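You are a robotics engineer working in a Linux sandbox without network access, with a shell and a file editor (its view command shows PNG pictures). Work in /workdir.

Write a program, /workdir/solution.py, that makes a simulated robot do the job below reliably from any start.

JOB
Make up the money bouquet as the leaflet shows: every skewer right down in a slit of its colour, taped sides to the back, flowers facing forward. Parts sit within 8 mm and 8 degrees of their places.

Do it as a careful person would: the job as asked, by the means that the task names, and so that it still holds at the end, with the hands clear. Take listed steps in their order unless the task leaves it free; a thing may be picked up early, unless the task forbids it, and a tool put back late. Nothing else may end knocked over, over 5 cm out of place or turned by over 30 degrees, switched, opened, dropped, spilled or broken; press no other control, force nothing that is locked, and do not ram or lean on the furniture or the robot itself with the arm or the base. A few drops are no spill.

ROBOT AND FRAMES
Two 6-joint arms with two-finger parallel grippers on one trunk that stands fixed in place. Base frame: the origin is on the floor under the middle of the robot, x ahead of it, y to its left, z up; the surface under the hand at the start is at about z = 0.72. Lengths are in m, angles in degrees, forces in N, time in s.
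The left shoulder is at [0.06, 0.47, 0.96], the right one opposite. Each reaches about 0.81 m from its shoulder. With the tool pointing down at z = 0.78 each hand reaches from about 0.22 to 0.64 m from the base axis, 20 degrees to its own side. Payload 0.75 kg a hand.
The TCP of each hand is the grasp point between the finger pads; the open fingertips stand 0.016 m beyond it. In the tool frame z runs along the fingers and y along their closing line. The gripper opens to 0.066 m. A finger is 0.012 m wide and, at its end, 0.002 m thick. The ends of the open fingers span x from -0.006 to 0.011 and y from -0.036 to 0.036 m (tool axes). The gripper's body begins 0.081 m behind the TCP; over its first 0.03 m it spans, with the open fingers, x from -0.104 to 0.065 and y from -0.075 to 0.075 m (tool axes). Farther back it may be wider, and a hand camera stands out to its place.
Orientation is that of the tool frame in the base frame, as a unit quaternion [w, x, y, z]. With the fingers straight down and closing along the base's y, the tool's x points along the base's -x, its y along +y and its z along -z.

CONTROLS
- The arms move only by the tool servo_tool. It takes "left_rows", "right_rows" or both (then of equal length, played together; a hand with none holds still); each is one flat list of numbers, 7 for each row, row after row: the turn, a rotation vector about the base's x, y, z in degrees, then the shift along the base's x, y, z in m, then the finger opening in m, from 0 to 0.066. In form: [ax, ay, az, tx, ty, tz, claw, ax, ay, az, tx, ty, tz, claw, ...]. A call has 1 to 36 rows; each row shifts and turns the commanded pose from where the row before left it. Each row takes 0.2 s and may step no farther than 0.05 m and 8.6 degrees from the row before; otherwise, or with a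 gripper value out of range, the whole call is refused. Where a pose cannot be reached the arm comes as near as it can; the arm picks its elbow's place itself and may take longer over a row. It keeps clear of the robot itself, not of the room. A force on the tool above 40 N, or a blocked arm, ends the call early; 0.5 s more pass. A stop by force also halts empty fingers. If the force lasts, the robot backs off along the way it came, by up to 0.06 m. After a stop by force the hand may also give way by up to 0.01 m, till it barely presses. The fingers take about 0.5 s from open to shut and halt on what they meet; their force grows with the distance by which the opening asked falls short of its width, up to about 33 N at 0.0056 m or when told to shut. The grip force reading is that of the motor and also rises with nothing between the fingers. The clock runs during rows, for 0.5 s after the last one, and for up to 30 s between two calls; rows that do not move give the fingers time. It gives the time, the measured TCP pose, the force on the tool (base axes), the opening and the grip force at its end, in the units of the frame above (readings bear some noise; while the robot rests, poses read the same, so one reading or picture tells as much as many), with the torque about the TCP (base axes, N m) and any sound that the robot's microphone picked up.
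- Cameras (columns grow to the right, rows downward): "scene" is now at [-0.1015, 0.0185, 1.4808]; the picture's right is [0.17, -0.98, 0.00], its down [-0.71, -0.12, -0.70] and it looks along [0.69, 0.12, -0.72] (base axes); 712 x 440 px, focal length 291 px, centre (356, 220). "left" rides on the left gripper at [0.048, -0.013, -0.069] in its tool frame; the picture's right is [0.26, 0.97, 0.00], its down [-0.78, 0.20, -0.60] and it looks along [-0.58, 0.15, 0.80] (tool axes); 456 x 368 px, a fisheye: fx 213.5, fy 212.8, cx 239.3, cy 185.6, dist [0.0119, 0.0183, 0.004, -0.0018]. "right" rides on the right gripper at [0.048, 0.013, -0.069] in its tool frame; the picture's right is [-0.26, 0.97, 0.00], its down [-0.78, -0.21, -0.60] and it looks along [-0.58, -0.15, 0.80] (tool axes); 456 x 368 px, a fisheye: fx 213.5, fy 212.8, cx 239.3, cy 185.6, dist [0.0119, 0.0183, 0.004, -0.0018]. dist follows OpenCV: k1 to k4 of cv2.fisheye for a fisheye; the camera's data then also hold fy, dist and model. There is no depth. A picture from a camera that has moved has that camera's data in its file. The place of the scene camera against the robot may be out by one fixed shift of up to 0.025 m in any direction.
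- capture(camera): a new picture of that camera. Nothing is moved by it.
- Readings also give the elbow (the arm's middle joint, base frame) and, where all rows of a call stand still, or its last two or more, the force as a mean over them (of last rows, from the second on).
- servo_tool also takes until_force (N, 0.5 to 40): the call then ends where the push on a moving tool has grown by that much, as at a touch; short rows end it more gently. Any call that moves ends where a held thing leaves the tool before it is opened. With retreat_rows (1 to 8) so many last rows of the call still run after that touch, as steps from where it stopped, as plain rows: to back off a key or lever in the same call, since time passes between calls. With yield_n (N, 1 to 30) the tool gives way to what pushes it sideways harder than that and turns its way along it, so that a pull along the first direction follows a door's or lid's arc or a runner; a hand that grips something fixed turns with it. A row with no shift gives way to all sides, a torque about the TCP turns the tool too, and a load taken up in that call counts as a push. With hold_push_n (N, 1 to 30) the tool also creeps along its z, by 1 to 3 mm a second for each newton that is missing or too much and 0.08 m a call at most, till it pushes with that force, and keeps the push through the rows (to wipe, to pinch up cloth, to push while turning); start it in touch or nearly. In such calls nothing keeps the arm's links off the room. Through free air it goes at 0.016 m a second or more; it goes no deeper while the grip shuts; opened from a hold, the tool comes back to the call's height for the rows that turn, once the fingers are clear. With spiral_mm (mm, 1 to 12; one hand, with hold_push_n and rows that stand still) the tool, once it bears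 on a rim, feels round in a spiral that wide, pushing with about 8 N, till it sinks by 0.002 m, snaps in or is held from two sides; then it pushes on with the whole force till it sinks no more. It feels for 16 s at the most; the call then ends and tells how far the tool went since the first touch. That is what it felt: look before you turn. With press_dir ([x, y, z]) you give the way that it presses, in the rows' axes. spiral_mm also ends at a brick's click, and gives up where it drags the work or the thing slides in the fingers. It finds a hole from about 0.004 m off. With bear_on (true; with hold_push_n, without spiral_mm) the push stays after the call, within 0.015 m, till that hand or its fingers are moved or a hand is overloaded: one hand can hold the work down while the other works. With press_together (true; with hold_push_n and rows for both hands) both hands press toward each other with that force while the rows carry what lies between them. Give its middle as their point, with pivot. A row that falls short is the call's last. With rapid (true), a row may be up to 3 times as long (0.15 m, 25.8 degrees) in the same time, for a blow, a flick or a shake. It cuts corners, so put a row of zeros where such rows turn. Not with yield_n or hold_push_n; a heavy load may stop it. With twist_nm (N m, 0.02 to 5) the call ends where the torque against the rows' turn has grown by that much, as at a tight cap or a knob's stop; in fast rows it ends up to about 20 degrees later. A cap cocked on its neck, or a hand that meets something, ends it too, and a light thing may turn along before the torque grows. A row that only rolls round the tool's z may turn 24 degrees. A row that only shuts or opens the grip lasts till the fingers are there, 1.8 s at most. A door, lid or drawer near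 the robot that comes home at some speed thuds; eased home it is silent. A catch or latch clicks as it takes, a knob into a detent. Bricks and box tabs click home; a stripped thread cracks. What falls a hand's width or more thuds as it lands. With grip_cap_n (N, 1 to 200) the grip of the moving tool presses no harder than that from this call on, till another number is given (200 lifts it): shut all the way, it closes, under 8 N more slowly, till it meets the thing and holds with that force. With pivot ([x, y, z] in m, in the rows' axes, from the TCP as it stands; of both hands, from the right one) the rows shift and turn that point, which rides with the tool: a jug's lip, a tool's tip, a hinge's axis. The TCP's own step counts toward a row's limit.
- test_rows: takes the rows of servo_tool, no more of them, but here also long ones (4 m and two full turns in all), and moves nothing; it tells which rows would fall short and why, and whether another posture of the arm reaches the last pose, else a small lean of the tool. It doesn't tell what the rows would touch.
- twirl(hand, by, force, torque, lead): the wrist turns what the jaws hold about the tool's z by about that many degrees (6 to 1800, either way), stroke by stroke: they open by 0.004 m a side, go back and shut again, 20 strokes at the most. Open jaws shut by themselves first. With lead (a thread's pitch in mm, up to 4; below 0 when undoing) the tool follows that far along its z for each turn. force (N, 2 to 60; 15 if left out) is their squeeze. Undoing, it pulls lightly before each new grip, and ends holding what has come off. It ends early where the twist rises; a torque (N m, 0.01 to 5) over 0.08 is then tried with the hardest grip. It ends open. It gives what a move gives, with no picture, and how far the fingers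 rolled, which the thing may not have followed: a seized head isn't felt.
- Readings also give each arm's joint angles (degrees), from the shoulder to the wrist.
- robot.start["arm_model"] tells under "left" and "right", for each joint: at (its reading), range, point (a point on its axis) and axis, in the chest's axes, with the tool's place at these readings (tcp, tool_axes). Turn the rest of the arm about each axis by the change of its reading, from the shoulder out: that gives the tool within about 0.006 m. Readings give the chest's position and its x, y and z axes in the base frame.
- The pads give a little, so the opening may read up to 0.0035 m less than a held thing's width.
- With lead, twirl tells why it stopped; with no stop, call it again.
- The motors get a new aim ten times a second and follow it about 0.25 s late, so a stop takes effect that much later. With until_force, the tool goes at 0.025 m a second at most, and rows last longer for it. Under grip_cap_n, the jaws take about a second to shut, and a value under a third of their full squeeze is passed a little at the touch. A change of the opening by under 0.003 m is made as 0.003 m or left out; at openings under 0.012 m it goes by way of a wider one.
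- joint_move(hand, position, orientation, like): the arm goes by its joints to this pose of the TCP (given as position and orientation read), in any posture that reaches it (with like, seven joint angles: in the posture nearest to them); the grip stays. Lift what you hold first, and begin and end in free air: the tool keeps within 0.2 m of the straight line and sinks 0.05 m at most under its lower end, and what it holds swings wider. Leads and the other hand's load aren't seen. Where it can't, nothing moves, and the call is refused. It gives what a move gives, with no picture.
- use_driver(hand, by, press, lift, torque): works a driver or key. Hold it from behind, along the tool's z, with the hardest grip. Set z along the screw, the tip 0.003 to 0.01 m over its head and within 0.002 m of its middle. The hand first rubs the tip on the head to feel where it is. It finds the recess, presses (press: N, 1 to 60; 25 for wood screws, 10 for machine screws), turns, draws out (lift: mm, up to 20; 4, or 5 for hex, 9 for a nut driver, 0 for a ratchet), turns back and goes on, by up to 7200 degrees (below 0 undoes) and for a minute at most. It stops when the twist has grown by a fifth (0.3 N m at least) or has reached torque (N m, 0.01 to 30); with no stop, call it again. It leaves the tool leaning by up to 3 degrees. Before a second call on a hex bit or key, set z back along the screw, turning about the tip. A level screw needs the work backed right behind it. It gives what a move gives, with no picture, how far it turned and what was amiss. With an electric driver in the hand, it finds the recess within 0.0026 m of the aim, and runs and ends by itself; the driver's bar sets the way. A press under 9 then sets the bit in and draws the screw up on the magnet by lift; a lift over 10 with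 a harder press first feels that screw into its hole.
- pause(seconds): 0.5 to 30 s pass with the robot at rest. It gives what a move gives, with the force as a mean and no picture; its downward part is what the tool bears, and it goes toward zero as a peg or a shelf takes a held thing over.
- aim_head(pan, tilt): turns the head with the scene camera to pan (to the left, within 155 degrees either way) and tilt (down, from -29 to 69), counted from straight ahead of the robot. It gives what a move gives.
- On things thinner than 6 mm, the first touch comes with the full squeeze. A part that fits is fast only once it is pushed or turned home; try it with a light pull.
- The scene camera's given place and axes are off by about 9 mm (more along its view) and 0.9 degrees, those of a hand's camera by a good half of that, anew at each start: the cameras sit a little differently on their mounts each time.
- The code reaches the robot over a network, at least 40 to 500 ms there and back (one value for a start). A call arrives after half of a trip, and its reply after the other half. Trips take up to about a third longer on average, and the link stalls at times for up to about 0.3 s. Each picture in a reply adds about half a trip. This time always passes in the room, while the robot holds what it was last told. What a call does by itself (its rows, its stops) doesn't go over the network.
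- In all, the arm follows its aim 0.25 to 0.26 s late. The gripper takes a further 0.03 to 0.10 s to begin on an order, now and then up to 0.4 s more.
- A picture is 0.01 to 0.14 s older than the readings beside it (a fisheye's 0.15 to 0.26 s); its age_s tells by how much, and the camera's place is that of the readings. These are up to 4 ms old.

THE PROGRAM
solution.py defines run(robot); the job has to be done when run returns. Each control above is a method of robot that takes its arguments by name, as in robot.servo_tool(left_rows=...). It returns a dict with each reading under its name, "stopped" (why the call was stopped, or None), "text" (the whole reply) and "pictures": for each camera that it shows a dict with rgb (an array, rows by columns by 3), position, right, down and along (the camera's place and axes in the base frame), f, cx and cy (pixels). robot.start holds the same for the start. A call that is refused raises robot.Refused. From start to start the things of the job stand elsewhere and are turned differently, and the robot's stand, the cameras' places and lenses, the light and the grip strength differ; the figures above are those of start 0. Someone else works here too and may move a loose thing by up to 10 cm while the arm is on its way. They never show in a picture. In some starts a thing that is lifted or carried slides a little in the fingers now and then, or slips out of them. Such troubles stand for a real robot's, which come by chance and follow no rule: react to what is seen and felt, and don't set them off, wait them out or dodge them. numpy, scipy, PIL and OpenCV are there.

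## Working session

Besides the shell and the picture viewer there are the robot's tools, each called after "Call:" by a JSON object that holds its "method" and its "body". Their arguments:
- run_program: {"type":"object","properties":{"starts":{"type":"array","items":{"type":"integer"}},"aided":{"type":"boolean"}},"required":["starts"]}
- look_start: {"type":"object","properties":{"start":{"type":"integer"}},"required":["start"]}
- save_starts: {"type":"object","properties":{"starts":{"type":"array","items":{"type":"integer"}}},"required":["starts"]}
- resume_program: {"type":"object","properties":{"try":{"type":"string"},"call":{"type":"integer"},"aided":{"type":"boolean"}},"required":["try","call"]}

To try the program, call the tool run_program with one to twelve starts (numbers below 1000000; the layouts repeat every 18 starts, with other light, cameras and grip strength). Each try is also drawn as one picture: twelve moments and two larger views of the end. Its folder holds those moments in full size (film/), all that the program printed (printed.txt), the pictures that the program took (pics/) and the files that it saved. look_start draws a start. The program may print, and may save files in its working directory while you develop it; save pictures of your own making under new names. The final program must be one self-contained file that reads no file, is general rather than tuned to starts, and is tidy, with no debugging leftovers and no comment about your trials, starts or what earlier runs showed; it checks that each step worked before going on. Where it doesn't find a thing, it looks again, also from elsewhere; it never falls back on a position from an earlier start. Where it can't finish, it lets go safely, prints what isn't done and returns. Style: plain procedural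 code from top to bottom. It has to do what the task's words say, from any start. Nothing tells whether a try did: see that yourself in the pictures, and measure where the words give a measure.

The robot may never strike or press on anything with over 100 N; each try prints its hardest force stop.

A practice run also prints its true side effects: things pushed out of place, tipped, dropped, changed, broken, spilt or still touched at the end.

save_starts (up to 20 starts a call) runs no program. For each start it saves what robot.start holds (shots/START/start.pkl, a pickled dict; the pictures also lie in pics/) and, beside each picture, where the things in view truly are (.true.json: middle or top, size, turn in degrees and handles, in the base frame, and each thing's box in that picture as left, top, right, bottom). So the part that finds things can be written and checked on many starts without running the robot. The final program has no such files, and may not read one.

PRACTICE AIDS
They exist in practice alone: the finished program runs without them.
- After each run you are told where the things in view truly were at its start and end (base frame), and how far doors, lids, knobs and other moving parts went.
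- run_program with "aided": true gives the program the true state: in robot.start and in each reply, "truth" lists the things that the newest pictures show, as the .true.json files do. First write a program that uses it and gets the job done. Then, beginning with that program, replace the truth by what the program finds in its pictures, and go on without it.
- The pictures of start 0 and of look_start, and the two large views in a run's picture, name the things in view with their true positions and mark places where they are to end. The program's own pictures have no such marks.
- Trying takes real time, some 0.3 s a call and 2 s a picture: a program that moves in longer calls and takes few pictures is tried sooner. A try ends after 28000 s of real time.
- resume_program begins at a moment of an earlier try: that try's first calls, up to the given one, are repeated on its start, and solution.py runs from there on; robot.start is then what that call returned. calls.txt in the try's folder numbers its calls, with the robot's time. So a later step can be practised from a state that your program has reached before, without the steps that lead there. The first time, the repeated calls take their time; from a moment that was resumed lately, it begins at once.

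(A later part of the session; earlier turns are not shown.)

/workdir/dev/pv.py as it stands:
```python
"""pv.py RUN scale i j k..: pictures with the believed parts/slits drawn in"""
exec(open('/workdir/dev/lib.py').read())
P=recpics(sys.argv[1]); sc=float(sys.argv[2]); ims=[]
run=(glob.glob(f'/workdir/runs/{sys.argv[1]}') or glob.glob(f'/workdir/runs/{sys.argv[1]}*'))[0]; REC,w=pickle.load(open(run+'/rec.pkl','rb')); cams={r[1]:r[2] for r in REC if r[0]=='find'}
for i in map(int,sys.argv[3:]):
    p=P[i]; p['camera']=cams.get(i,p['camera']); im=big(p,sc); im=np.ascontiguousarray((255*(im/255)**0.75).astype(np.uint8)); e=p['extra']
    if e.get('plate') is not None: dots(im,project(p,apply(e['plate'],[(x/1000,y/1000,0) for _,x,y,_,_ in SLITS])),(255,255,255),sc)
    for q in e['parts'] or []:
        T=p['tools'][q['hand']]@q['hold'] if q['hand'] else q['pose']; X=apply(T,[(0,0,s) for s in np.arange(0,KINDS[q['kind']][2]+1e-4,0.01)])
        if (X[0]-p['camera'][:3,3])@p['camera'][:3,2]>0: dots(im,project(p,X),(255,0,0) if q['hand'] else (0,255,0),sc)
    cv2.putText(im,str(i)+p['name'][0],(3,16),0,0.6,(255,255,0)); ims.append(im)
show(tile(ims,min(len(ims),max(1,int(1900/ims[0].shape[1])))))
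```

```bash
cd /workdir && wc -l src/*.py && cat src/i_handle.py
```

```text
   200 src/a_head.py
   201 src/b_move.py
   157 src/c_plate.py
   298 src/d_room.py
   307 src/e_route.py
   157 src/f_look.py
   302 src/g_stick.py
   377 src/h_find.py
   295 src/i_handle.py
   144 src/j_job.py
  2438 total


# ---------------------------------------------------------------- handling

GENTLE_GRIP, LIGHT_GRIP = 15, 6


def touch_down(hand):
    """Lower the fingertips till they rest lightly on what is under them."""
    height = tool(hand)[2, 3]
    for count in range(1, 8):
        creep(hand, UP * -0.002)
        if tool(hand)[2, 3] > height - 0.002 * count + 0.005:
            return


def square_up(hand):
    """Nip a lying skewer lightly till it lies square between the fingertips; a firm grip would wedge a skew one."""
    for _ in range(5):
        grip(hand, 0.013, grip_cap_n=200)
        grip(hand, 0.0, grip_cap_n=LIGHT_GRIP)
        if grip(hand, 0.0) < 2 * STICK_HALF[1] + 0.0003:
            return
    raise Trouble('the skewer does not turn square')


def close_on(part, hand, grasp, lightly=False):
    """Come up to a part and take hold of it; gives the part's pose in the tool's frame."""
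    T = squared_up(part, grasp) @ grasp['G']
    heading, short = approach(grasp, T), 0.005 * (grasp['style'] == 'tips')
    stops = (run_up(grasp) - short) * np.array([0.79, 0.5, 0.21])
    if (not glide(hand, shifted(T, -run_up(grasp) * heading))
            or norm(home_in(hand, shifted(T, -short * heading), heading, stops)) > 0.005):
        raise Trouble('the hand met something')
    if grasp['style'] == 'poke':
        return inverse(tool(hand)) @ raised(pose_of(part), POKE_GAP)
    if short:
        touch_down(hand)
        square_up(hand)
    before, soft = squared_up(part, grasp), by_body(grasp) and KINDS[part['kind']][4] > 0.01
    grip(hand, 0.0, grip_cap_n=LIGHT_GRIP if lightly else GENTLE_GRIP if soft else 200)
    if grip(hand, 0.0) < (0.003 if soft else -1 if by_body(grasp) else 0.0015):
        raise Trouble('the fingers closed on nothing')
    # The pads square the part up and centre it between them.
    hold = inverse(tool(hand)) @ before
    squared = nudge([*np.cross(hold[:3, :3] @ grasp['G'][:3, 1], (0, 1, 0)), 0, 0, 0])[:3, :3] @ hold[:3, :3]
    spot = apply(grasp['G'], (0, 0, 0.007))
    return frame(squared, apply(hold, spot) * (1, 0, 1) - squared @ spot)


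def let_go(hand, opening, by):
    """Open the fingers and draw them back."""
    grip(hand, opening, grip_cap_n=200)
    for share in (1, 0.5):
        path = straight(hand, joints(hand), backed(tool(hand), by * share))
        if path:
            follow(hand, path, 0.012, learn=0.3)
            return


def take(part, hand, grasp, lightly=False):
    """Take hold of a part that stands or lies."""
    part['tried'].append(grasp)
    grip(hand, grasp['claw'], grip_cap_n=200)
    way = way_to(part, hand, grasp, surroundings(without=part, tight=TIGHTEST))
    if not way:
        raise Trouble('the grasp is out of reach')
    travel(hand, way[1])
    if not part['sunk'] and in_view(part, hand) and not glance(part, hand):
        raise Trouble('it is no longer where it was')
    try:
        part.update(hold=close_on(part, hand, grasp, lightly), hand=hand, last_hand=hand, grasp=grasp)
    except Trouble:
        let_go(hand, grasp['claw'], 0.04)
        raise


# Tilts and twists, in degrees, that free a jammed skewer, and the force along it meanwhile.
SHAKES = [(0, 0, 0), (0, 0, 0), (0, 1.5, 3), (0, -1.5, -3), (2, 0, 0), (-2, 0, 0), (0, 3, -3), (0, -3, 3)]
SHAKE_FORCE = 5


def slide(part, mouth, goal):
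    """Move a held part along a slit till its point is at height goal over the mouth, or it jams; gives the height."""
    hand, shakes, stalled = part['hand'], list(SHAKES), False
    height = apply(inverse(mouth), pose_of(part)[:3, 3])[2]
    sign = np.sign(goal - height)
    while shakes and (goal - height) * sign > 0.0015:
        step = sign * 0.003 if stalled else np.clip(goal - height, -0.009, 0.013)
        aim = mouth @ nudge([*np.radians(shakes[0]), 0, 0, 0]) @ frame(p=(0, 0, height + step))
        path = straight(hand, joints(hand), aim @ inverse(part['hold']))
        if path:
            follow(hand, path, 0.005, learn=0, force=stalled * sign * SHAKE_FORCE * mouth[:3, 2])
        before, height = height, apply(inverse(mouth), pose_of(part)[:3, 3])[2]
        stalled = (height - before) * sign < 0.002
        if stalled:
            shakes = shakes[1:] if abs(goal - height) > 0.0065 else []
    return height


def ease_off(hand):
    """Stop pushing."""
    follow(hand, [joints(hand)], learn=0)


def pick_up(part, hand, grasp):
    take(part, hand, grasp)
    mouth, depth = raised(pose_of(part), part['sunk']), part['sunk']
    if not depth:
        glide(hand, shifted(tool(hand), first_move(part, grasp)), 0.006, learn=0)
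    elif slide(part, mouth, 0.018) < 0.005:
        slide(part, mouth, -depth)
        ease_off(hand)
        part['hand'] = None
        let_go(hand, grasp['claw'], 0.04)
        raise Trouble('the skewer sticks in the rack')
    part['sunk'] = 0


def as_held(part):
    return dict(part['grasp'], G=inverse(part['hold']), real=True)


def measure_held(part, by_plate=False):
    """Measure how a part sits in the hand; a part that is gone is forgotten."""
    hand = part['hand']
    if examine(part, OTHER[hand], 0.005, 0.06, by_plate):
        return
    still_gripped = by_body(part['grasp']) or W['reply'][hand + '_opening'] > 0.0015
    if still_gripped and (find_in_hand(part) or find_in_hand(part)):
        raise Trouble('it has moved in the fingers')
    forget(part)
    raise Trouble('it is no longer in the hand')


def pass_on(part, takes):
    """Pass a part to the other hand, which is to take it by this grasp."""
    giver, taker = part['hand'], OTHER[part['hand']]
    place = meeting(part, giver, as_held(part), takes)
    if not place:
        raise Trouble('no place to pass it on')
    park(taker)
    travel(giver, place[2])
    grip(taker, takes['claw'], grip_cap_n=200)
    measure_held(part)
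    T = pose_of(part) @ takes['G']
    way = manage(taker, [backed(T, 0.06), T], surroundings(without=part), takes['claw'], 0.01)
    if not way or hands_apart(giver, as_held(part), takes) < 0.002:
        raise Trouble('the grasp is out of reach')
    travel(taker, way[1])
    try:
        hold, opening = close_on(part, taker, takes), part['grasp']['claw']
    except Trouble:
        part['tried'].append(takes)
        let_go(taker, takes['claw'], 0.06)
        raise
    part.update(hand=taker, last_hand=taker, hold=hold, grasp=takes)
    let_go(giver, opening, 0.06)
    park(giver)


def tip_in(slit, part):
    """The skewer's point in the slit's frame."""
    return (inverse(slit_frame(slit)) @ pose_of(part))[:3, 3]


def over(part, slit, spot):
    """The tool's pose that holds a skewer parallel to a slit, with its point at this spot of the slit's frame."""
    return slit_frame(slit) @ frame(p=spot) @ inverse(part['hold'])


def line_up(part, slit, aim):
    """Bring the point close over a slit's mouth and measure it there against the marks; False if it is not seen."""
    hand = part['hand']
    glide(hand, over(part, slit, (*aim, 0.02)))
    home_in(hand, over(part, slit, (*aim, 0.009)), -slit_frame(slit)[:3, 2], (0.005,), part['hold'][:3, 3], 0.0015)
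    return examine(part, OTHER[hand], 0.002, 0.025, by_plate=True, fine=0.0007)


def peck(part, slit, aim):
    """Lower the point into the mouth under a light push, each time that it is well centred; False if it stays outside."""
    hand, S, lag = part['hand'], slit_frame(slit), 0
    tip = tip_in(slit, part)
    for count in range(16):
        miss = aim - tip[:2]
        if lag or tip[2] < 0.005 and (abs(miss) < np.array([0.0007, 0.0009]) * (1 + 0.1 * count)).all():
            step = np.r_[0.5 * miss * (tip[2] > 0), -0.003]
        else:
            step = np.r_[0.7 * miss, np.clip(0.0035 - tip[2], -0.003, 0.002 * (tip[2] < 0.002))]
        if not lag:
            note_trim(hand)
            pressed_from = tip[:2]
        creep(hand, S[:3, :3] @ step, part['hold'][:3, 3], rotvec(S[:3, :3] @ pose_of(part)[:3, :3].T) * 0.7 * (count == 0))
        before, tip = tip, tip_in(slit, part)
        if lag or step[2] == -0.003 and tip[2] < 0.002:
            lag = max(lag + tip[2] - before[2] + 0.003, 1e-6)
        if tip[2] < -0.006 or lag > (0.0055 if norm(tip[:2] - pressed_from) > 0.0018 else 0.012):
            break
    return tip[2] < -0.0045


def gone_in(part, slit):
    """Push a skewer on that seems to have found its slit; whether it is really in."""
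    hold = part['hold']
    depth = -slide(part, slit_frame(slit), -0.017)
    if depth < 0.0095:
        return False
    part.update(sunk=depth, slit=slit, pose=raised(slit_frame(slit), -depth))
    if by_body(part['grasp']):
        # A body may have turned in the fingers instead.
        ease_off(part['hand'])
        seen = examine(part, OTHER[part['hand']], 0.003, 0.04, by_plate=True, fine=0.0015) and runs_into(slit, pose_of(part))
        part['hold'] = hold
        return seen
    return True


def push(part, depth):
    """Push a held part down its slit, as far as depth or till it stops; then ease off and let go."""
    hand, S = part['hand'], slit_frame(part['slit'])
    if by_body(part['grasp']):
        grip(hand, 0.0, grip_cap_n=LIGHT_GRIP)
    depth = min(-slide(part, S, -depth - 0.003 * (depth > SLIT_DEPTH)), SLIT_DEPTH)
    ease_off(hand)
    part.update(pose=raised(S, -depth), hand=None, sunk=depth)
    let_go(hand, loose(part['grasp']), 0.05)


ASIDE = np.array([(0, 0), (0, 0), (0, 0), (1.5, 0), (-1.5, 0), (0, 2), (0, -2), (0, 0)]) / 1000


def put_in(part, slit):
    """Put a held part into a slit, with the other hand's camera looking on."""
    hand, S = part['hand'], slit_frame(slit)
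    way = way_in(part, slit, hand, as_held(part), surroundings(without=part))
    park(OTHER[hand])
    travel(hand, way[1])
    grip(OTHER[hand], 0.04, grip_cap_n=200)
    W['bound_for'][hand] = [solve(hand, over(part, slit, (0, 0, -way[2])), np.sign(way[1][4]))]
    measure_held(part, by_plate=True)
    for aside in ASIDE:
        way = way_in(part, slit, hand, as_held(part), surroundings(without=part))
        if not way:
            raise Trouble('the slit is out of reach')
        # A leaning slit's mouth is wider on the side that it leans to.
        aim = aside + (0, 0.0016 * np.sin(np.radians(SLITS[slit][4])))
        try:
            seen = line_up(part, slit, aim)
            entered = seen and peck(part, slit, aim) and gone_in(part, slit)
        except Trouble:
            if part['hand'] and tip_in(slit, part)[2] < 0.02:
                slide(part, S, 0.025)
                part.update(sunk=0, slit=None)
            raise
        doubtful = part['sunk'] or not seen
        # A skewer that cannot be drawn back is in the slit after all.
        if entered or slide(part, S, 0.025 if doubtful else 0.016) < 0.005:
            part.update(sunk=max(-tip_in(slit, part)[2], 0.001), slit=slit)
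            push(part, way[2])
            return
        part.update(sunk=0, slit=None)
        if doubtful:
            measure_held(part, by_plate=True)
    raise Trouble('the skewer does not find its slit')


def press_home(part):
    """Push a part on that is not right down, by a light grip or from on top."""
    ways = ways_to(part)
    if not ways:
        raise Trouble('it cannot be reached to press it home')
    _, hand, grasp = min(ways, key=lambda way: way[0] + 7 * way[2]['height'])
    park(OTHER[hand])
    take(part, hand, grasp, lightly=True)
    push(part, SLIT_DEPTH + 0.002)


def put_down(part):
    """Let go of a held part as low over a free spot of the table as the arm can bring it."""
    hand, claw, options = part['hand'], part['grasp']['claw'], []
    scene, load = surroundings(hand, without=part), load_of(hand)
    balls = np.vstack([load, hand_balls(hand, claw)])
    for _ in range(1500):
        R = aimed(*RANDOM.uniform((-90, 30, -180), (90, 90, 180)))
        middle, lowest = R @ load[:, :3].mean(0), (balls[:, :3] @ R[2] - balls[:, 3]).min()
        spot = apply(W['plate'], (*RANDOM.uniform((-0.18, -0.15), (-0.11, 0.15)), 0.008 - TABLE_DROP))
        q = posture(hand, frame(R, spot - (*middle[:2], lowest)), RANDOM.choice((1, -1)))
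        if q is not None and clearance(hand, q, scene, claw, load)[0] > 0.006:
            options.append((middle[2] - lowest, q))
    if not options:
        raise Trouble('there is no room to put it down')
    park(OTHER[hand])
    travel(hand, min(options, key=first)[1])
    forget(part)
    let_go(hand, claw, 0.06)
```

```bash
cd /workdir && cat src/j_job.py
```

```text
# ---------------------------------------------------------------- the job

def kind_for(slit):
    return next(kind for kind in KINDS if KINDS[kind][0] == SLITS[slit][0])


def part_for(slit):
    """The part that is in a slit, else one of its colour: the one that is held, one that lies, or the foremost."""
    parts = [part for part in W['parts'] if part['kind'] == kind_for(slit) and part['slit'] in (slit, None)]
    return min(parts, default=None, key=lambda part: (
        part['slit'] is None, not part['hand'], len(part['tried']) // 3, part['sunk'], part['pose'][0, 3]))


def fetch(part, slit):
    """Measure a free part and pick it up in the way that suits its slit."""
    hand = hand_for(part['pose'][:3, 3])
    park(OTHER[hand])
    grip(hand, 0.04, grip_cap_n=200)
    if not examine(part, hand, *((0.006, 0.03) if part['sunk'] else (0.005, 0.08))):
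        forget(part)
        raise Trouble('it is not where it was')
    if runs_into(slit, part['pose']) and tip_in(slit, part)[2] < 0.01:
        part.update(slit=slit, sunk=SLIT_DEPTH / 2, last_hand=hand)
        return
    pick = best_pick(part, slit)
    if not pick:
        part['tried'] += W['grasps'][part['kind']][:3]
        raise Trouble('there is no way to pick it up')
    park(OTHER[pick[1]])
    pick_up(part, pick[1], pick[2][0])


def carry_on(part, slit):
    """Put a held part into its slit, or pass it on if another grasp is better for that."""
    if not by_body(part['grasp']) and 0.001 < W['reply'][part['hand'] + '_opening'] < 0.003:
        put_down(part)
        raise Trouble('the skewer has rolled over between the fingers')
    routes = sorted(onward(part, slit, part['hand'], as_held(part), 12),
                    key=lambda route: route[0] + sum(mistrust(part, grasp) for grasp in route[1][1:2]))
    chain = next((chain for _, chain in routes if workable(part, part['hand'], chain)), None)
    if chain is None:
        raise Trouble('there is no way into the slit')
    if chain[1:]:
        pass_on(part, chain[1])
    else:
        put_in(part, slit)


def is_home(part):
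    """Whether a part is seen to be right down in its slit."""
    hand = part['last_hand']
    park(OTHER[hand])
    grip(hand, 0.04, grip_cap_n=200)
    eyes = []
    for _ in range(5):
        depth = seen_depth(part, hand, eyes)
        if depth is not None:
            part['sunk'] = depth
            if depth < SLIT_DEPTH - 0.003:
                return False
            part['pose'] = raised(slit_frame(part['slit']), -SLIT_DEPTH)
            return True
    forget(part)
    raise Trouble('it is not seen in its slit')


def fill(slit):
    """Get a part of the slit's colour right down into it; False if that does not work out."""
    troubles = 0
    for _ in range(30):
        part, W['bound_for'] = part_for(slit), {hand: [] for hand in HANDS}
        try:
            if part is None or kind_for(slit) in W['last_seen']:
                if not search(kind_for(slit), []) and part is None:
                    break
            elif part['hand']:
                carry_on(part, slit)
            elif part['slit'] is None:
                fetch(part, slit)
            elif is_home(part):
                return True
            else:
                press_home(part)
        except Trouble as trouble:
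            print('%s slit: %s' % (SLITS[slit][0], trouble))
            troubles += 1
            if troubles > 7:
                break
    return False


def free_hands():
    """Put down what is still held and take both hands away; False if that does not work out."""
    try:
        for part in filter(None, map(held, HANDS)):
            put_down(part)
        for hand in HANDS:
            park(hand)
    except Trouble as trouble:
        print('hands: %s' % trouble)
    return not any(map(held, HANDS))


def prepare():
    """Raise the hands, find the plate, calibrate the arms on it and find the parts."""
    for hand in HANDS:
        by_joints(hand, joints(hand))
        follow(hand, [joints(hand) - (0, 0.22, 0, 0, 0, 0)], learn=0)
        grip(hand, 0.04)
    W['plate'] = find_plate()
    survey(learn_the_arms())


def slits_in_order():
    """The slits in the leaflet's order. Its last step has both daisies: one that lies across the other goes first."""
    order = list(range(len(SLITS)))
    daisies = [part_for(slit) for slit in order[-2:]]
    if all(daisies):
        a, b = [apply(part['pose'], np.outer(np.linspace(0, KINDS[part['kind']][1], 25), UP)) for part in daisies]
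        apart = cdist(a[:, :2], b[:, :2])
        i, j = np.unravel_index(apart.argmin(), apart.shape)
        if apart[i, j] < 0.01 and b[j, 2] > a[i, 2]:
            order[-2:] = order[-1], order[-2]
    return order


def run(robot):
    wake(robot)
    W['grasps'] = {kind: stick_grasps(kind) + face_grasps(kind) for kind in KINDS}
    undone = list(range(len(SLITS)))
    try:
        prepare()
        for slit in slits_in_order():
            if fill(slit) or free_hands() and fill(slit):
                undone.remove(slit)
            elif not free_hands():
                break
    except (Trouble, robot.Refused) as trouble:
        print('stopped: %s' % trouble)
    if 'plate' in W:
        free_hands()
    print('not done: the slits in ' + ', '.join(SLITS[slit][0] for slit in undone) if undone else 'the bouquet is made up')
```

```bash
cd /workdir && OPENBLAS_NUM_THREADS=1 python3 dev/pv.py 056_start134 1.3 103 104 105 110 113 130 && cat src/e_route.py
```

```text
# ---------------------------------------------------------------- choosing grasps

POKE_GAP, TIGHTEST = 0.003, 2
FINGER_END = np.array([0.0035, 0, 0.016])


def stick_grasps(kind):
    """Ways to pinch a skewer's edges. Each has the tool's pose in the part's frame and the opening to come with."""
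    found, own_body = [], obstacles(part_boxes(kind, np.eye(4))[1:])
    for count, height in enumerate(np.arange(KINDS[kind][2] - 0.012, 0.015, -0.0025)):
        for heading, pitch, roll in product((0, 180), range(-60, 61, 5), (0, 180)):
            front = heading == roll == 0 and 15 <= pitch <= 50 and height > 0.04 and (count < 10 or count % 2)
            G = frame(aimed(heading, pitch, roll), (0, 0, height)) @ frame(p=(0, 0, -0.008))
            if (front or pitch % 20 == count % 4 == 0) and hand_clearance('left', [G], own_body, 0.006) > 0.002:
                found.append({'G': G, 'claw': 0.022, 'style': 'front' if front else 'edge', 'height': height})
    return found


def face_grasps(kind):
    """Ways to pinch a body's faces."""
    _, length, body, width, thickness = KINDS[kind]
    found, rim = [], 0.033 if kind in PACKETS else 0.02
    for height in np.linspace(length - rim, body + rim, int((length - body - 2 * rim + 0.04) / 0.045) + 1):
        for angle, roll in product(range(-30, 211, 15), (0, 180)):
            R = aimed(90, angle, roll)
            if abs(R[2, 2]) < 0.75 or height > length - 0.04:
                spot = STICK_HALF[0] - thickness / 2, -R[1, 2] * max(width / 2 - rim, 0), height
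                found.append({'G': frame(R, spot) @ frame(p=(0, 0, -0.005)), 'claw': thickness + 0.022, 'style': 'face',
                              'height': height})
    return found


def tip_grasps(kind, heading, tight):
    """Ways to pinch a lying skewer with the very fingertips; for a tight spot, many more, with a short run-up.

    Some come askew: the pads then turn the skewer square, though slanting ones ride over a skewer that lies flat.
    """
    skews = [(slew, 0) for slew in (range(-35, 36, 5) if tight else (0, 15, -15, 30, -30))] + [(0, 18), (0, -18)] * (heading > 0)
    found, heights = [], np.arange(0.015, KINDS[kind][2] - 0.016, 0.004 if tight else 0.008)
    for height, pitch, roll in product(heights, np.arange(-40, 41, 2.5 if tight else 10), (0, 180)):
        R, at = aimed(heading, pitch, roll), frame(p=(0, 0, height))
        corner = max([(x, 0, 0.016) for x in (-0.003, 0.01)], key=lambda end: (R @ end)[0] * np.sign(R[0, 2]))
        G = frame(R, np.array([STICK_HALF[0] * np.sign(R[0, 2]), 0, height]) - R @ corner)
        found += [{'G': G, 'claw': 0.022, 'style': 'tips', 'height': height, 'tight': tight,
                   'skew': at @ frame(spin(0, slew) @ spin(2, tilt)) @ inverse(at),
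                   'cost': 2 - abs(R[0, 2]) + abs(slew) * (10 + abs(pitch)) / 500 + abs(tilt) / 18}
                  for slew, tilt in skews if heading or abs(slew * pitch) <= 600]
    return found


def rim_grasps(kind, heading):
    """Ways to take a lying daisy across its round head, with the fingertips just clear of what it lies on."""
    _, length, _, width, thickness = KINDS[kind]
    found, stem, down = [], obstacles(part_boxes(kind, np.eye(4))[:1]), aimed(heading, 0)[:, 2]
    middle = np.array([STICK_HALF[0] - thickness / 2, 0, length - width / 2])
    for around, pitch, roll in product(range(0, 360, 15), (5, 20, 32, 44, 55), (0, 180)):
        R = spin(0, around) @ aimed(heading, pitch, roll)
        slant = R[:, 2] * (0, 1, 1)
        G = frame(R, middle + 0.01 * slant + (thickness / 2 - 0.0025 - 0.0065 * norm(slant)) * down) @ frame(p=-FINGER_END)
        if hand_clearance('left', [G], stem, width) > 0.008:
            found.append({'G': G, 'claw': width + 0.02, 'style': 'rim', 'height': middle[2], 'cost': 4 + (pitch / 60) ** 2})
    return found


def pokes(kind):
    """Ways to lay the nearly shut fingers across the top of a thick body, POKE_GAP above it."""
    found, length, body = [], KINDS[kind][1], obstacles(part_boxes(kind, np.eye(4)))
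    for heading, pitch, roll in product(range(-40, 41, 20), (20, 35, 50), (0, 180)):
        G = frame(aimed(heading, pitch, roll), (0.002, 0, length + 0.03)) @ frame(p=-FINGER_END)
        for _ in range(4):
            G = shifted(G, UP * (POKE_GAP - hand_clearance('left', [G], body, 0.004)))
        found.append({'G': G, 'claw': 0.004, 'style': 'poke', 'height': length, 'cost': abs(heading) / 100 + abs(pitch - 35) / 100})
    return found


def squared_up(part, grasp):
    """A part's pose once a grasp has closed on it."""
    return pose_of(part) @ grasp.get('skew', np.eye(4))


def approach(grasp, T):
    """The direction in which the tool comes to pose T."""
    return {'tips': -UP, 'rim': -UP, 'poke': -T[:3, :3] @ grasp['G'][2, :3]}.get(grasp['style'], T[:3, 2])


def backed(T, by):
    return T @ frame(p=(0, 0, -by))


def raised(T, by):
    return T @ frame(p=(0, 0, by))


def strain(hand, q):
    """How awkward a posture is: near the end of a joint's range, stretched, or with a nearly straight wrist."""
    motor = q - W['offset'][hand]
    slack = np.r_[motor - JOINT_LOW, JOINT_HIGH - motor, abs(motor[4]) - LEAST_BEND]
    return np.maximum(0.2 - slack, 0).sum() * 3 + max(0.8 - q[2], 0)


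def manage(hand, poses, scene, claw, least, slack=0):
    """The arm's best way through some tool poses: a cost and the first posture, or None."""
    ways = []
    for bend in (1, -1):
        path = []
        for T in poses:
            path.append(posture(hand, T, bend, slack))
            if path[-1] is None:
                break
        if path[-1] is not None and abs(np.diff(path, axis=0)).max(initial=0) < 1:
            room = clearance(hand, path, scene, claw).min()
            if room > least:
                swing = 0.4 * effort(hand, path[0]) + 0.15 * (bend * joints(hand)[4] < 0) if held(hand) else 0
                ways.append((max(strain(hand, q) for q in path) + 0.002 / (room - least + 0.002) + swing, path[0]))
    return min(ways, key=first, default=None)


def first(entry):
    return entry[0]


def slit_frame(slit):
    _, x, y, back, left = SLITS[slit]
    return W['plate'] @ frame(spin(1, back) @ spin(0, -left), (x / 1000, y / 1000, 0))


def before_slit(slit):
    """Where a part waits before it goes to its slit."""
    return shifted(raised(slit_frame(slit), 0.03), W['plate'][:3, 0] * -0.02)


def by_body(grasp):
    return grasp['style'] in ('face', 'rim')


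def loose(grasp):
    """The opening at which the fingers just let go."""
    return grasp['claw'] - 0.013 if by_body(grasp) else 0.014


# A skewer that is held near its point finds its slit far more surely than one held by the body.
STYLE_COST = {'front': 0, 'edge': 0.6, 'tips': 3, 'face': 3, 'rim': 6}


def way_in(part, slit, hand, grasp, scene):
    """Cost, waiting posture and the depth to which this grasp can put the part into the slit; or None."""
    S, G, claw, real = slit_frame(slit), grasp['G'], loose(grasp), grasp.get('real')
    room, slack = (0.001, 0.02) if real else (0.004, 0)
    for depth in (0.035, 0.031, 0.027, 0.023, 0.02, 0.017)[:6 if real else 5]:
        low = raised(S, -depth) @ G
        if hand_clearance(hand, [low, backed(low, 0.012), backed(low, 0.025)], scene, claw) > room:
            way = manage(hand, [before_slit(slit) @ G, S @ G, low, backed(low, 0.05)], scene, claw - 0.008, room - 0.003, slack)
            if way or not real:
                return way and (way[0] + 35 * (0.035 - depth) + 5 * grasp['height'] + STYLE_COST[grasp['style']], way[1], depth)
    return None


def run_up(grasp):
    return 0.015 if grasp.get('tight') else 0.028


def first_move(part, grasp):
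    """The move once a part is taken: down its own slit, out of the rack along the skewer, else straight up."""
    if part['slit'] is not None:
        return part['pose'][:3, 2] * (part['sunk'] - SLIT_DEPTH - 0.002)
    return part['pose'][:3, 2] * (part['sunk'] + 0.018) if part['sunk'] else UP * (run_up(grasp) + 0.002)


def room_beside(kind, pose, scene):
    """How far a lying part is from what stands round it."""
    balls = part_balls(kind, shifted(pose, UP * 0.01))
    return (distance(balls[:, :3], scene) - balls[:, 3]).min()


def way_to(part, hand, grasp, scene):
    """Cost and first posture of coming up to a standing or lying part by a grasp; or None."""
    from_above, least = grasp['style'] in ('tips', 'rim'), -0.001 if grasp.get('tight') else 0.001
    pose = squared_up(part, grasp)
    T = pose @ grasp['G']
    poses = [shifted(T, -by * approach(grasp, T)) for by in ((1.25 * run_up(grasp), 0.007) if from_above else (0.055, 0.022, 0))]
    if solve(hand, T, 1) is None or hand_clearance(hand, poses[1:], scene, grasp['claw']) < least:
        return None
    way = manage(hand, poses + [shifted(T, first_move(part, grasp))], scene, grasp['claw'], least)
    if not way or not from_above:
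        return way
    # Only the fingertips may come right down, and the part needs room to be turned square.
    palm = hand_balls(hand, grasp['claw'])[18:]
    room, beside = (distance(apply(T, palm[:, :3]), scene) - palm[:, 3]).min(), room_beside(part['kind'], pose, scene)
    if room < least or beside < min(room_beside(part['kind'], part['pose'], scene) - 0.0005, 0.002):
        return None
    return way[0] + 200 * (max(0.005 - room, 0) + max(0.005 - beside, 0)), way[1]


def mistrust(part, grasp):
    """The extra cost of a grasp that is like ones that have been tried on this part before."""
    return 0.5 * sum(norm(gap(grasp['G'], tried['G']) * np.repeat([0.04, 1], 3)) < 0.02 for tried in part['tried'])


def ways_to(part, tight=0):
    """Cost, hand and grasp of the ways to take a part, best first."""
    kind, scene, ways = part['kind'], surroundings(without=part, tight=tight), []
    if part['sunk']:
        more = pokes(kind) if part['slit'] is not None and KINDS[kind][4] > 0.01 else []
    else:
        heading = 180 if part['pose'][2, 0] > 0 else 0
        more = tip_grasps(kind, heading, tight) + (rim_grasps(kind, heading) if tight and 'daisy' in kind else [])
    for hand, grasp in product(HANDS, W['grasps'][kind] + more):
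        way = way_to(part, hand, grasp, scene)
        if way:
            ways.append((way[0] + mistrust(part, grasp) + grasp.get('cost', 0), hand, grasp))
    if len(ways) > (0 if tight else 3) or tight == TIGHTEST or part['sunk']:
        return sorted(ways, key=first)
    return ways_to(part, tight + 1)


def hands_apart(giver, gives, takes):
    """The least gap between the hands while one grasp gives way to another."""
    a, b = hand_balls(giver, gives['claw']), hand_balls(OTHER[giver], takes['claw'])
    return min((cdist(apply(backed(gives['G'], out), a[:, :3]), apply(backed(takes['G'], come), b[:, :3])) - a[:, 3:] - b[:, 3]).min()
               for out, come in ((0, 0), (0, 0.03), (0, 0.06), (0.03, 0), (0.06, 0)))


def meeting(part, giver, gives, takes, tries=250):
    """A place over the table to pass a part on: a cost, the part's pose, the giver's and the taker's posture."""
    taker, scene, best = OTHER[giver], surroundings(without=part), None
    balls, middle = part_balls(part['kind'], np.eye(4)), frame(p=(0, 0, -KINDS[part['kind']][1] / 2))
    for attempt in range(tries):
        if best and attempt % 2:
            H = best[1] @ nudge(RANDOM.normal(size=6) * np.repeat([0.15, 0.015], 3))
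        else:
            hand, G = (giver, gives['G']) if attempt % 4 else (taker, takes['G'])
            R = aimed(-SIDE[hand] * RANDOM.uniform(0, 90), RANDOM.uniform(-10, 80), RANDOM.uniform(-180, 180)) @ G[:3, :3].T
            H = frame(R, RANDOM.uniform((0.27, -0.15, 0.87), (0.5, 0.15, 1.08))) @ middle
        give, take = H @ gives['G'], H @ takes['G']
        a = manage(giver, [give, backed(give, 0.06)], scene, gives['claw'], 0.02)
        b = a and manage(taker, [backed(take, 0.06), take], scene, takes['claw'], 0.02)
        if not b or (distance(apply(H, balls[:, :3]), scene) - balls[:, 3]).min() < 0.025:
            continue
        centre = apply(inverse(W['plate']) @ H, -middle[:3, 3])
        cost = a[0] + b[0] + 3 * max(centre[2] - 0.1, 0) + 5 * max(-0.13 - centre[0], 0) + 0.2 * (1 - H[2, 2])
        if centre[0] > -0.175 and (best is None or cost < best[0]):
            arms = [arm_balls(hand, q, 0.04) for hand, q in ((giver, a[1]), (taker, posture(taker, take, np.sign(b[1][4]))))]
            gaps = cdist(arms[0][0][0], arms[1][0][0]) - arms[0][1][:, None] - arms[1][1]
            if min(gaps[:10].min(), gaps[:, :10].min()) > 0.03:
                best = cost, H, a[1], b[1]
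    return best


# A route is a cost and a chain of grasps: the hands take turns, and the last grasp puts the part into its slit.
PASS_COST = 0.8


def straight_in(part, slit, hand, grasp, scene):
    """The route, if any, on which a hand keeps its grasp."""
    way = way_in(part, slit, hand, grasp, scene)
    return [(way[0], [grasp])] if way else []


def passed_on(hand, grasp, routes, count, limit=np.inf):
    """The first few routes on which a grasp gives way to one of these routes of the other hand."""
    found = []
    for cost, chain in routes:
        if len(found) == count or cost + PASS_COST > limit:
            break
        apart = hands_apart(hand, grasp, chain[0])
        if apart > (0.004 if grasp.get('real') else 0.007):
            found.append((cost + PASS_COST + 0.003 / (apart - 0.002), [grasp] + chain))
    return found


def routes_into(part, slit):
    """Each hand's routes into a slit, best first."""
    if W.get('routes', [None])[0] != slit:
        scene, grasps = surroundings(without=part), W['grasps'][part['kind']]
        stages = [{hand: sorted(sum((straight_in(part, slit, hand, grasp, scene) for grasp in grasps), []), key=first)[:20]
                   for hand in HANDS}]
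        for _ in range(2):
            stages.append({hand: sorted(sum((passed_on(hand, grasp, stages[-1][OTHER[hand]], 1) for grasp in grasps[::3]), []),
                                        key=first) for hand in HANDS})
        W['routes'] = slit, {hand: sorted(sum((stage[hand] for stage in stages), []), key=first) for hand in HANDS}
    return W['routes'][1]


def onward(part, slit, hand, grasp, count, limit=np.inf):
    """The routes from a grasp into a slit, best first."""
    return sorted(straight_in(part, slit, hand, grasp, surroundings(without=part))
                  + passed_on(hand, grasp, routes_into(part, slit)[OTHER[hand]], count, limit), key=first)


def workable(part, hand, chain):
    """Whether there is a place for each passing on in a chain of grasps."""
    for gives, takes in zip(chain, chain[1:]):
        if not meeting(part, hand, gives, takes, 100):
            return False
        hand = OTHER[hand]
    return True


def best_pick(part, slit):
    """The cost, hand and chain of grasps with which to pick a part up for a slit; or None."""
    ways, options = ways_to(part), []
    for cost, hand, grasp in sorted(sum(([way for way in ways if way[1] == hand][:60] for hand in HANDS), []), key=first):
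        limit = min(options, key=first, default=[np.inf])[0] + 1 - cost
        options += [(cost + more, hand, chain) for more, chain in onward(part, slit, hand, grasp, 4, limit)[:3]]
    return next((option for option in sorted(options, key=first)[:25] if workable(part, *option[1:])), None)
```

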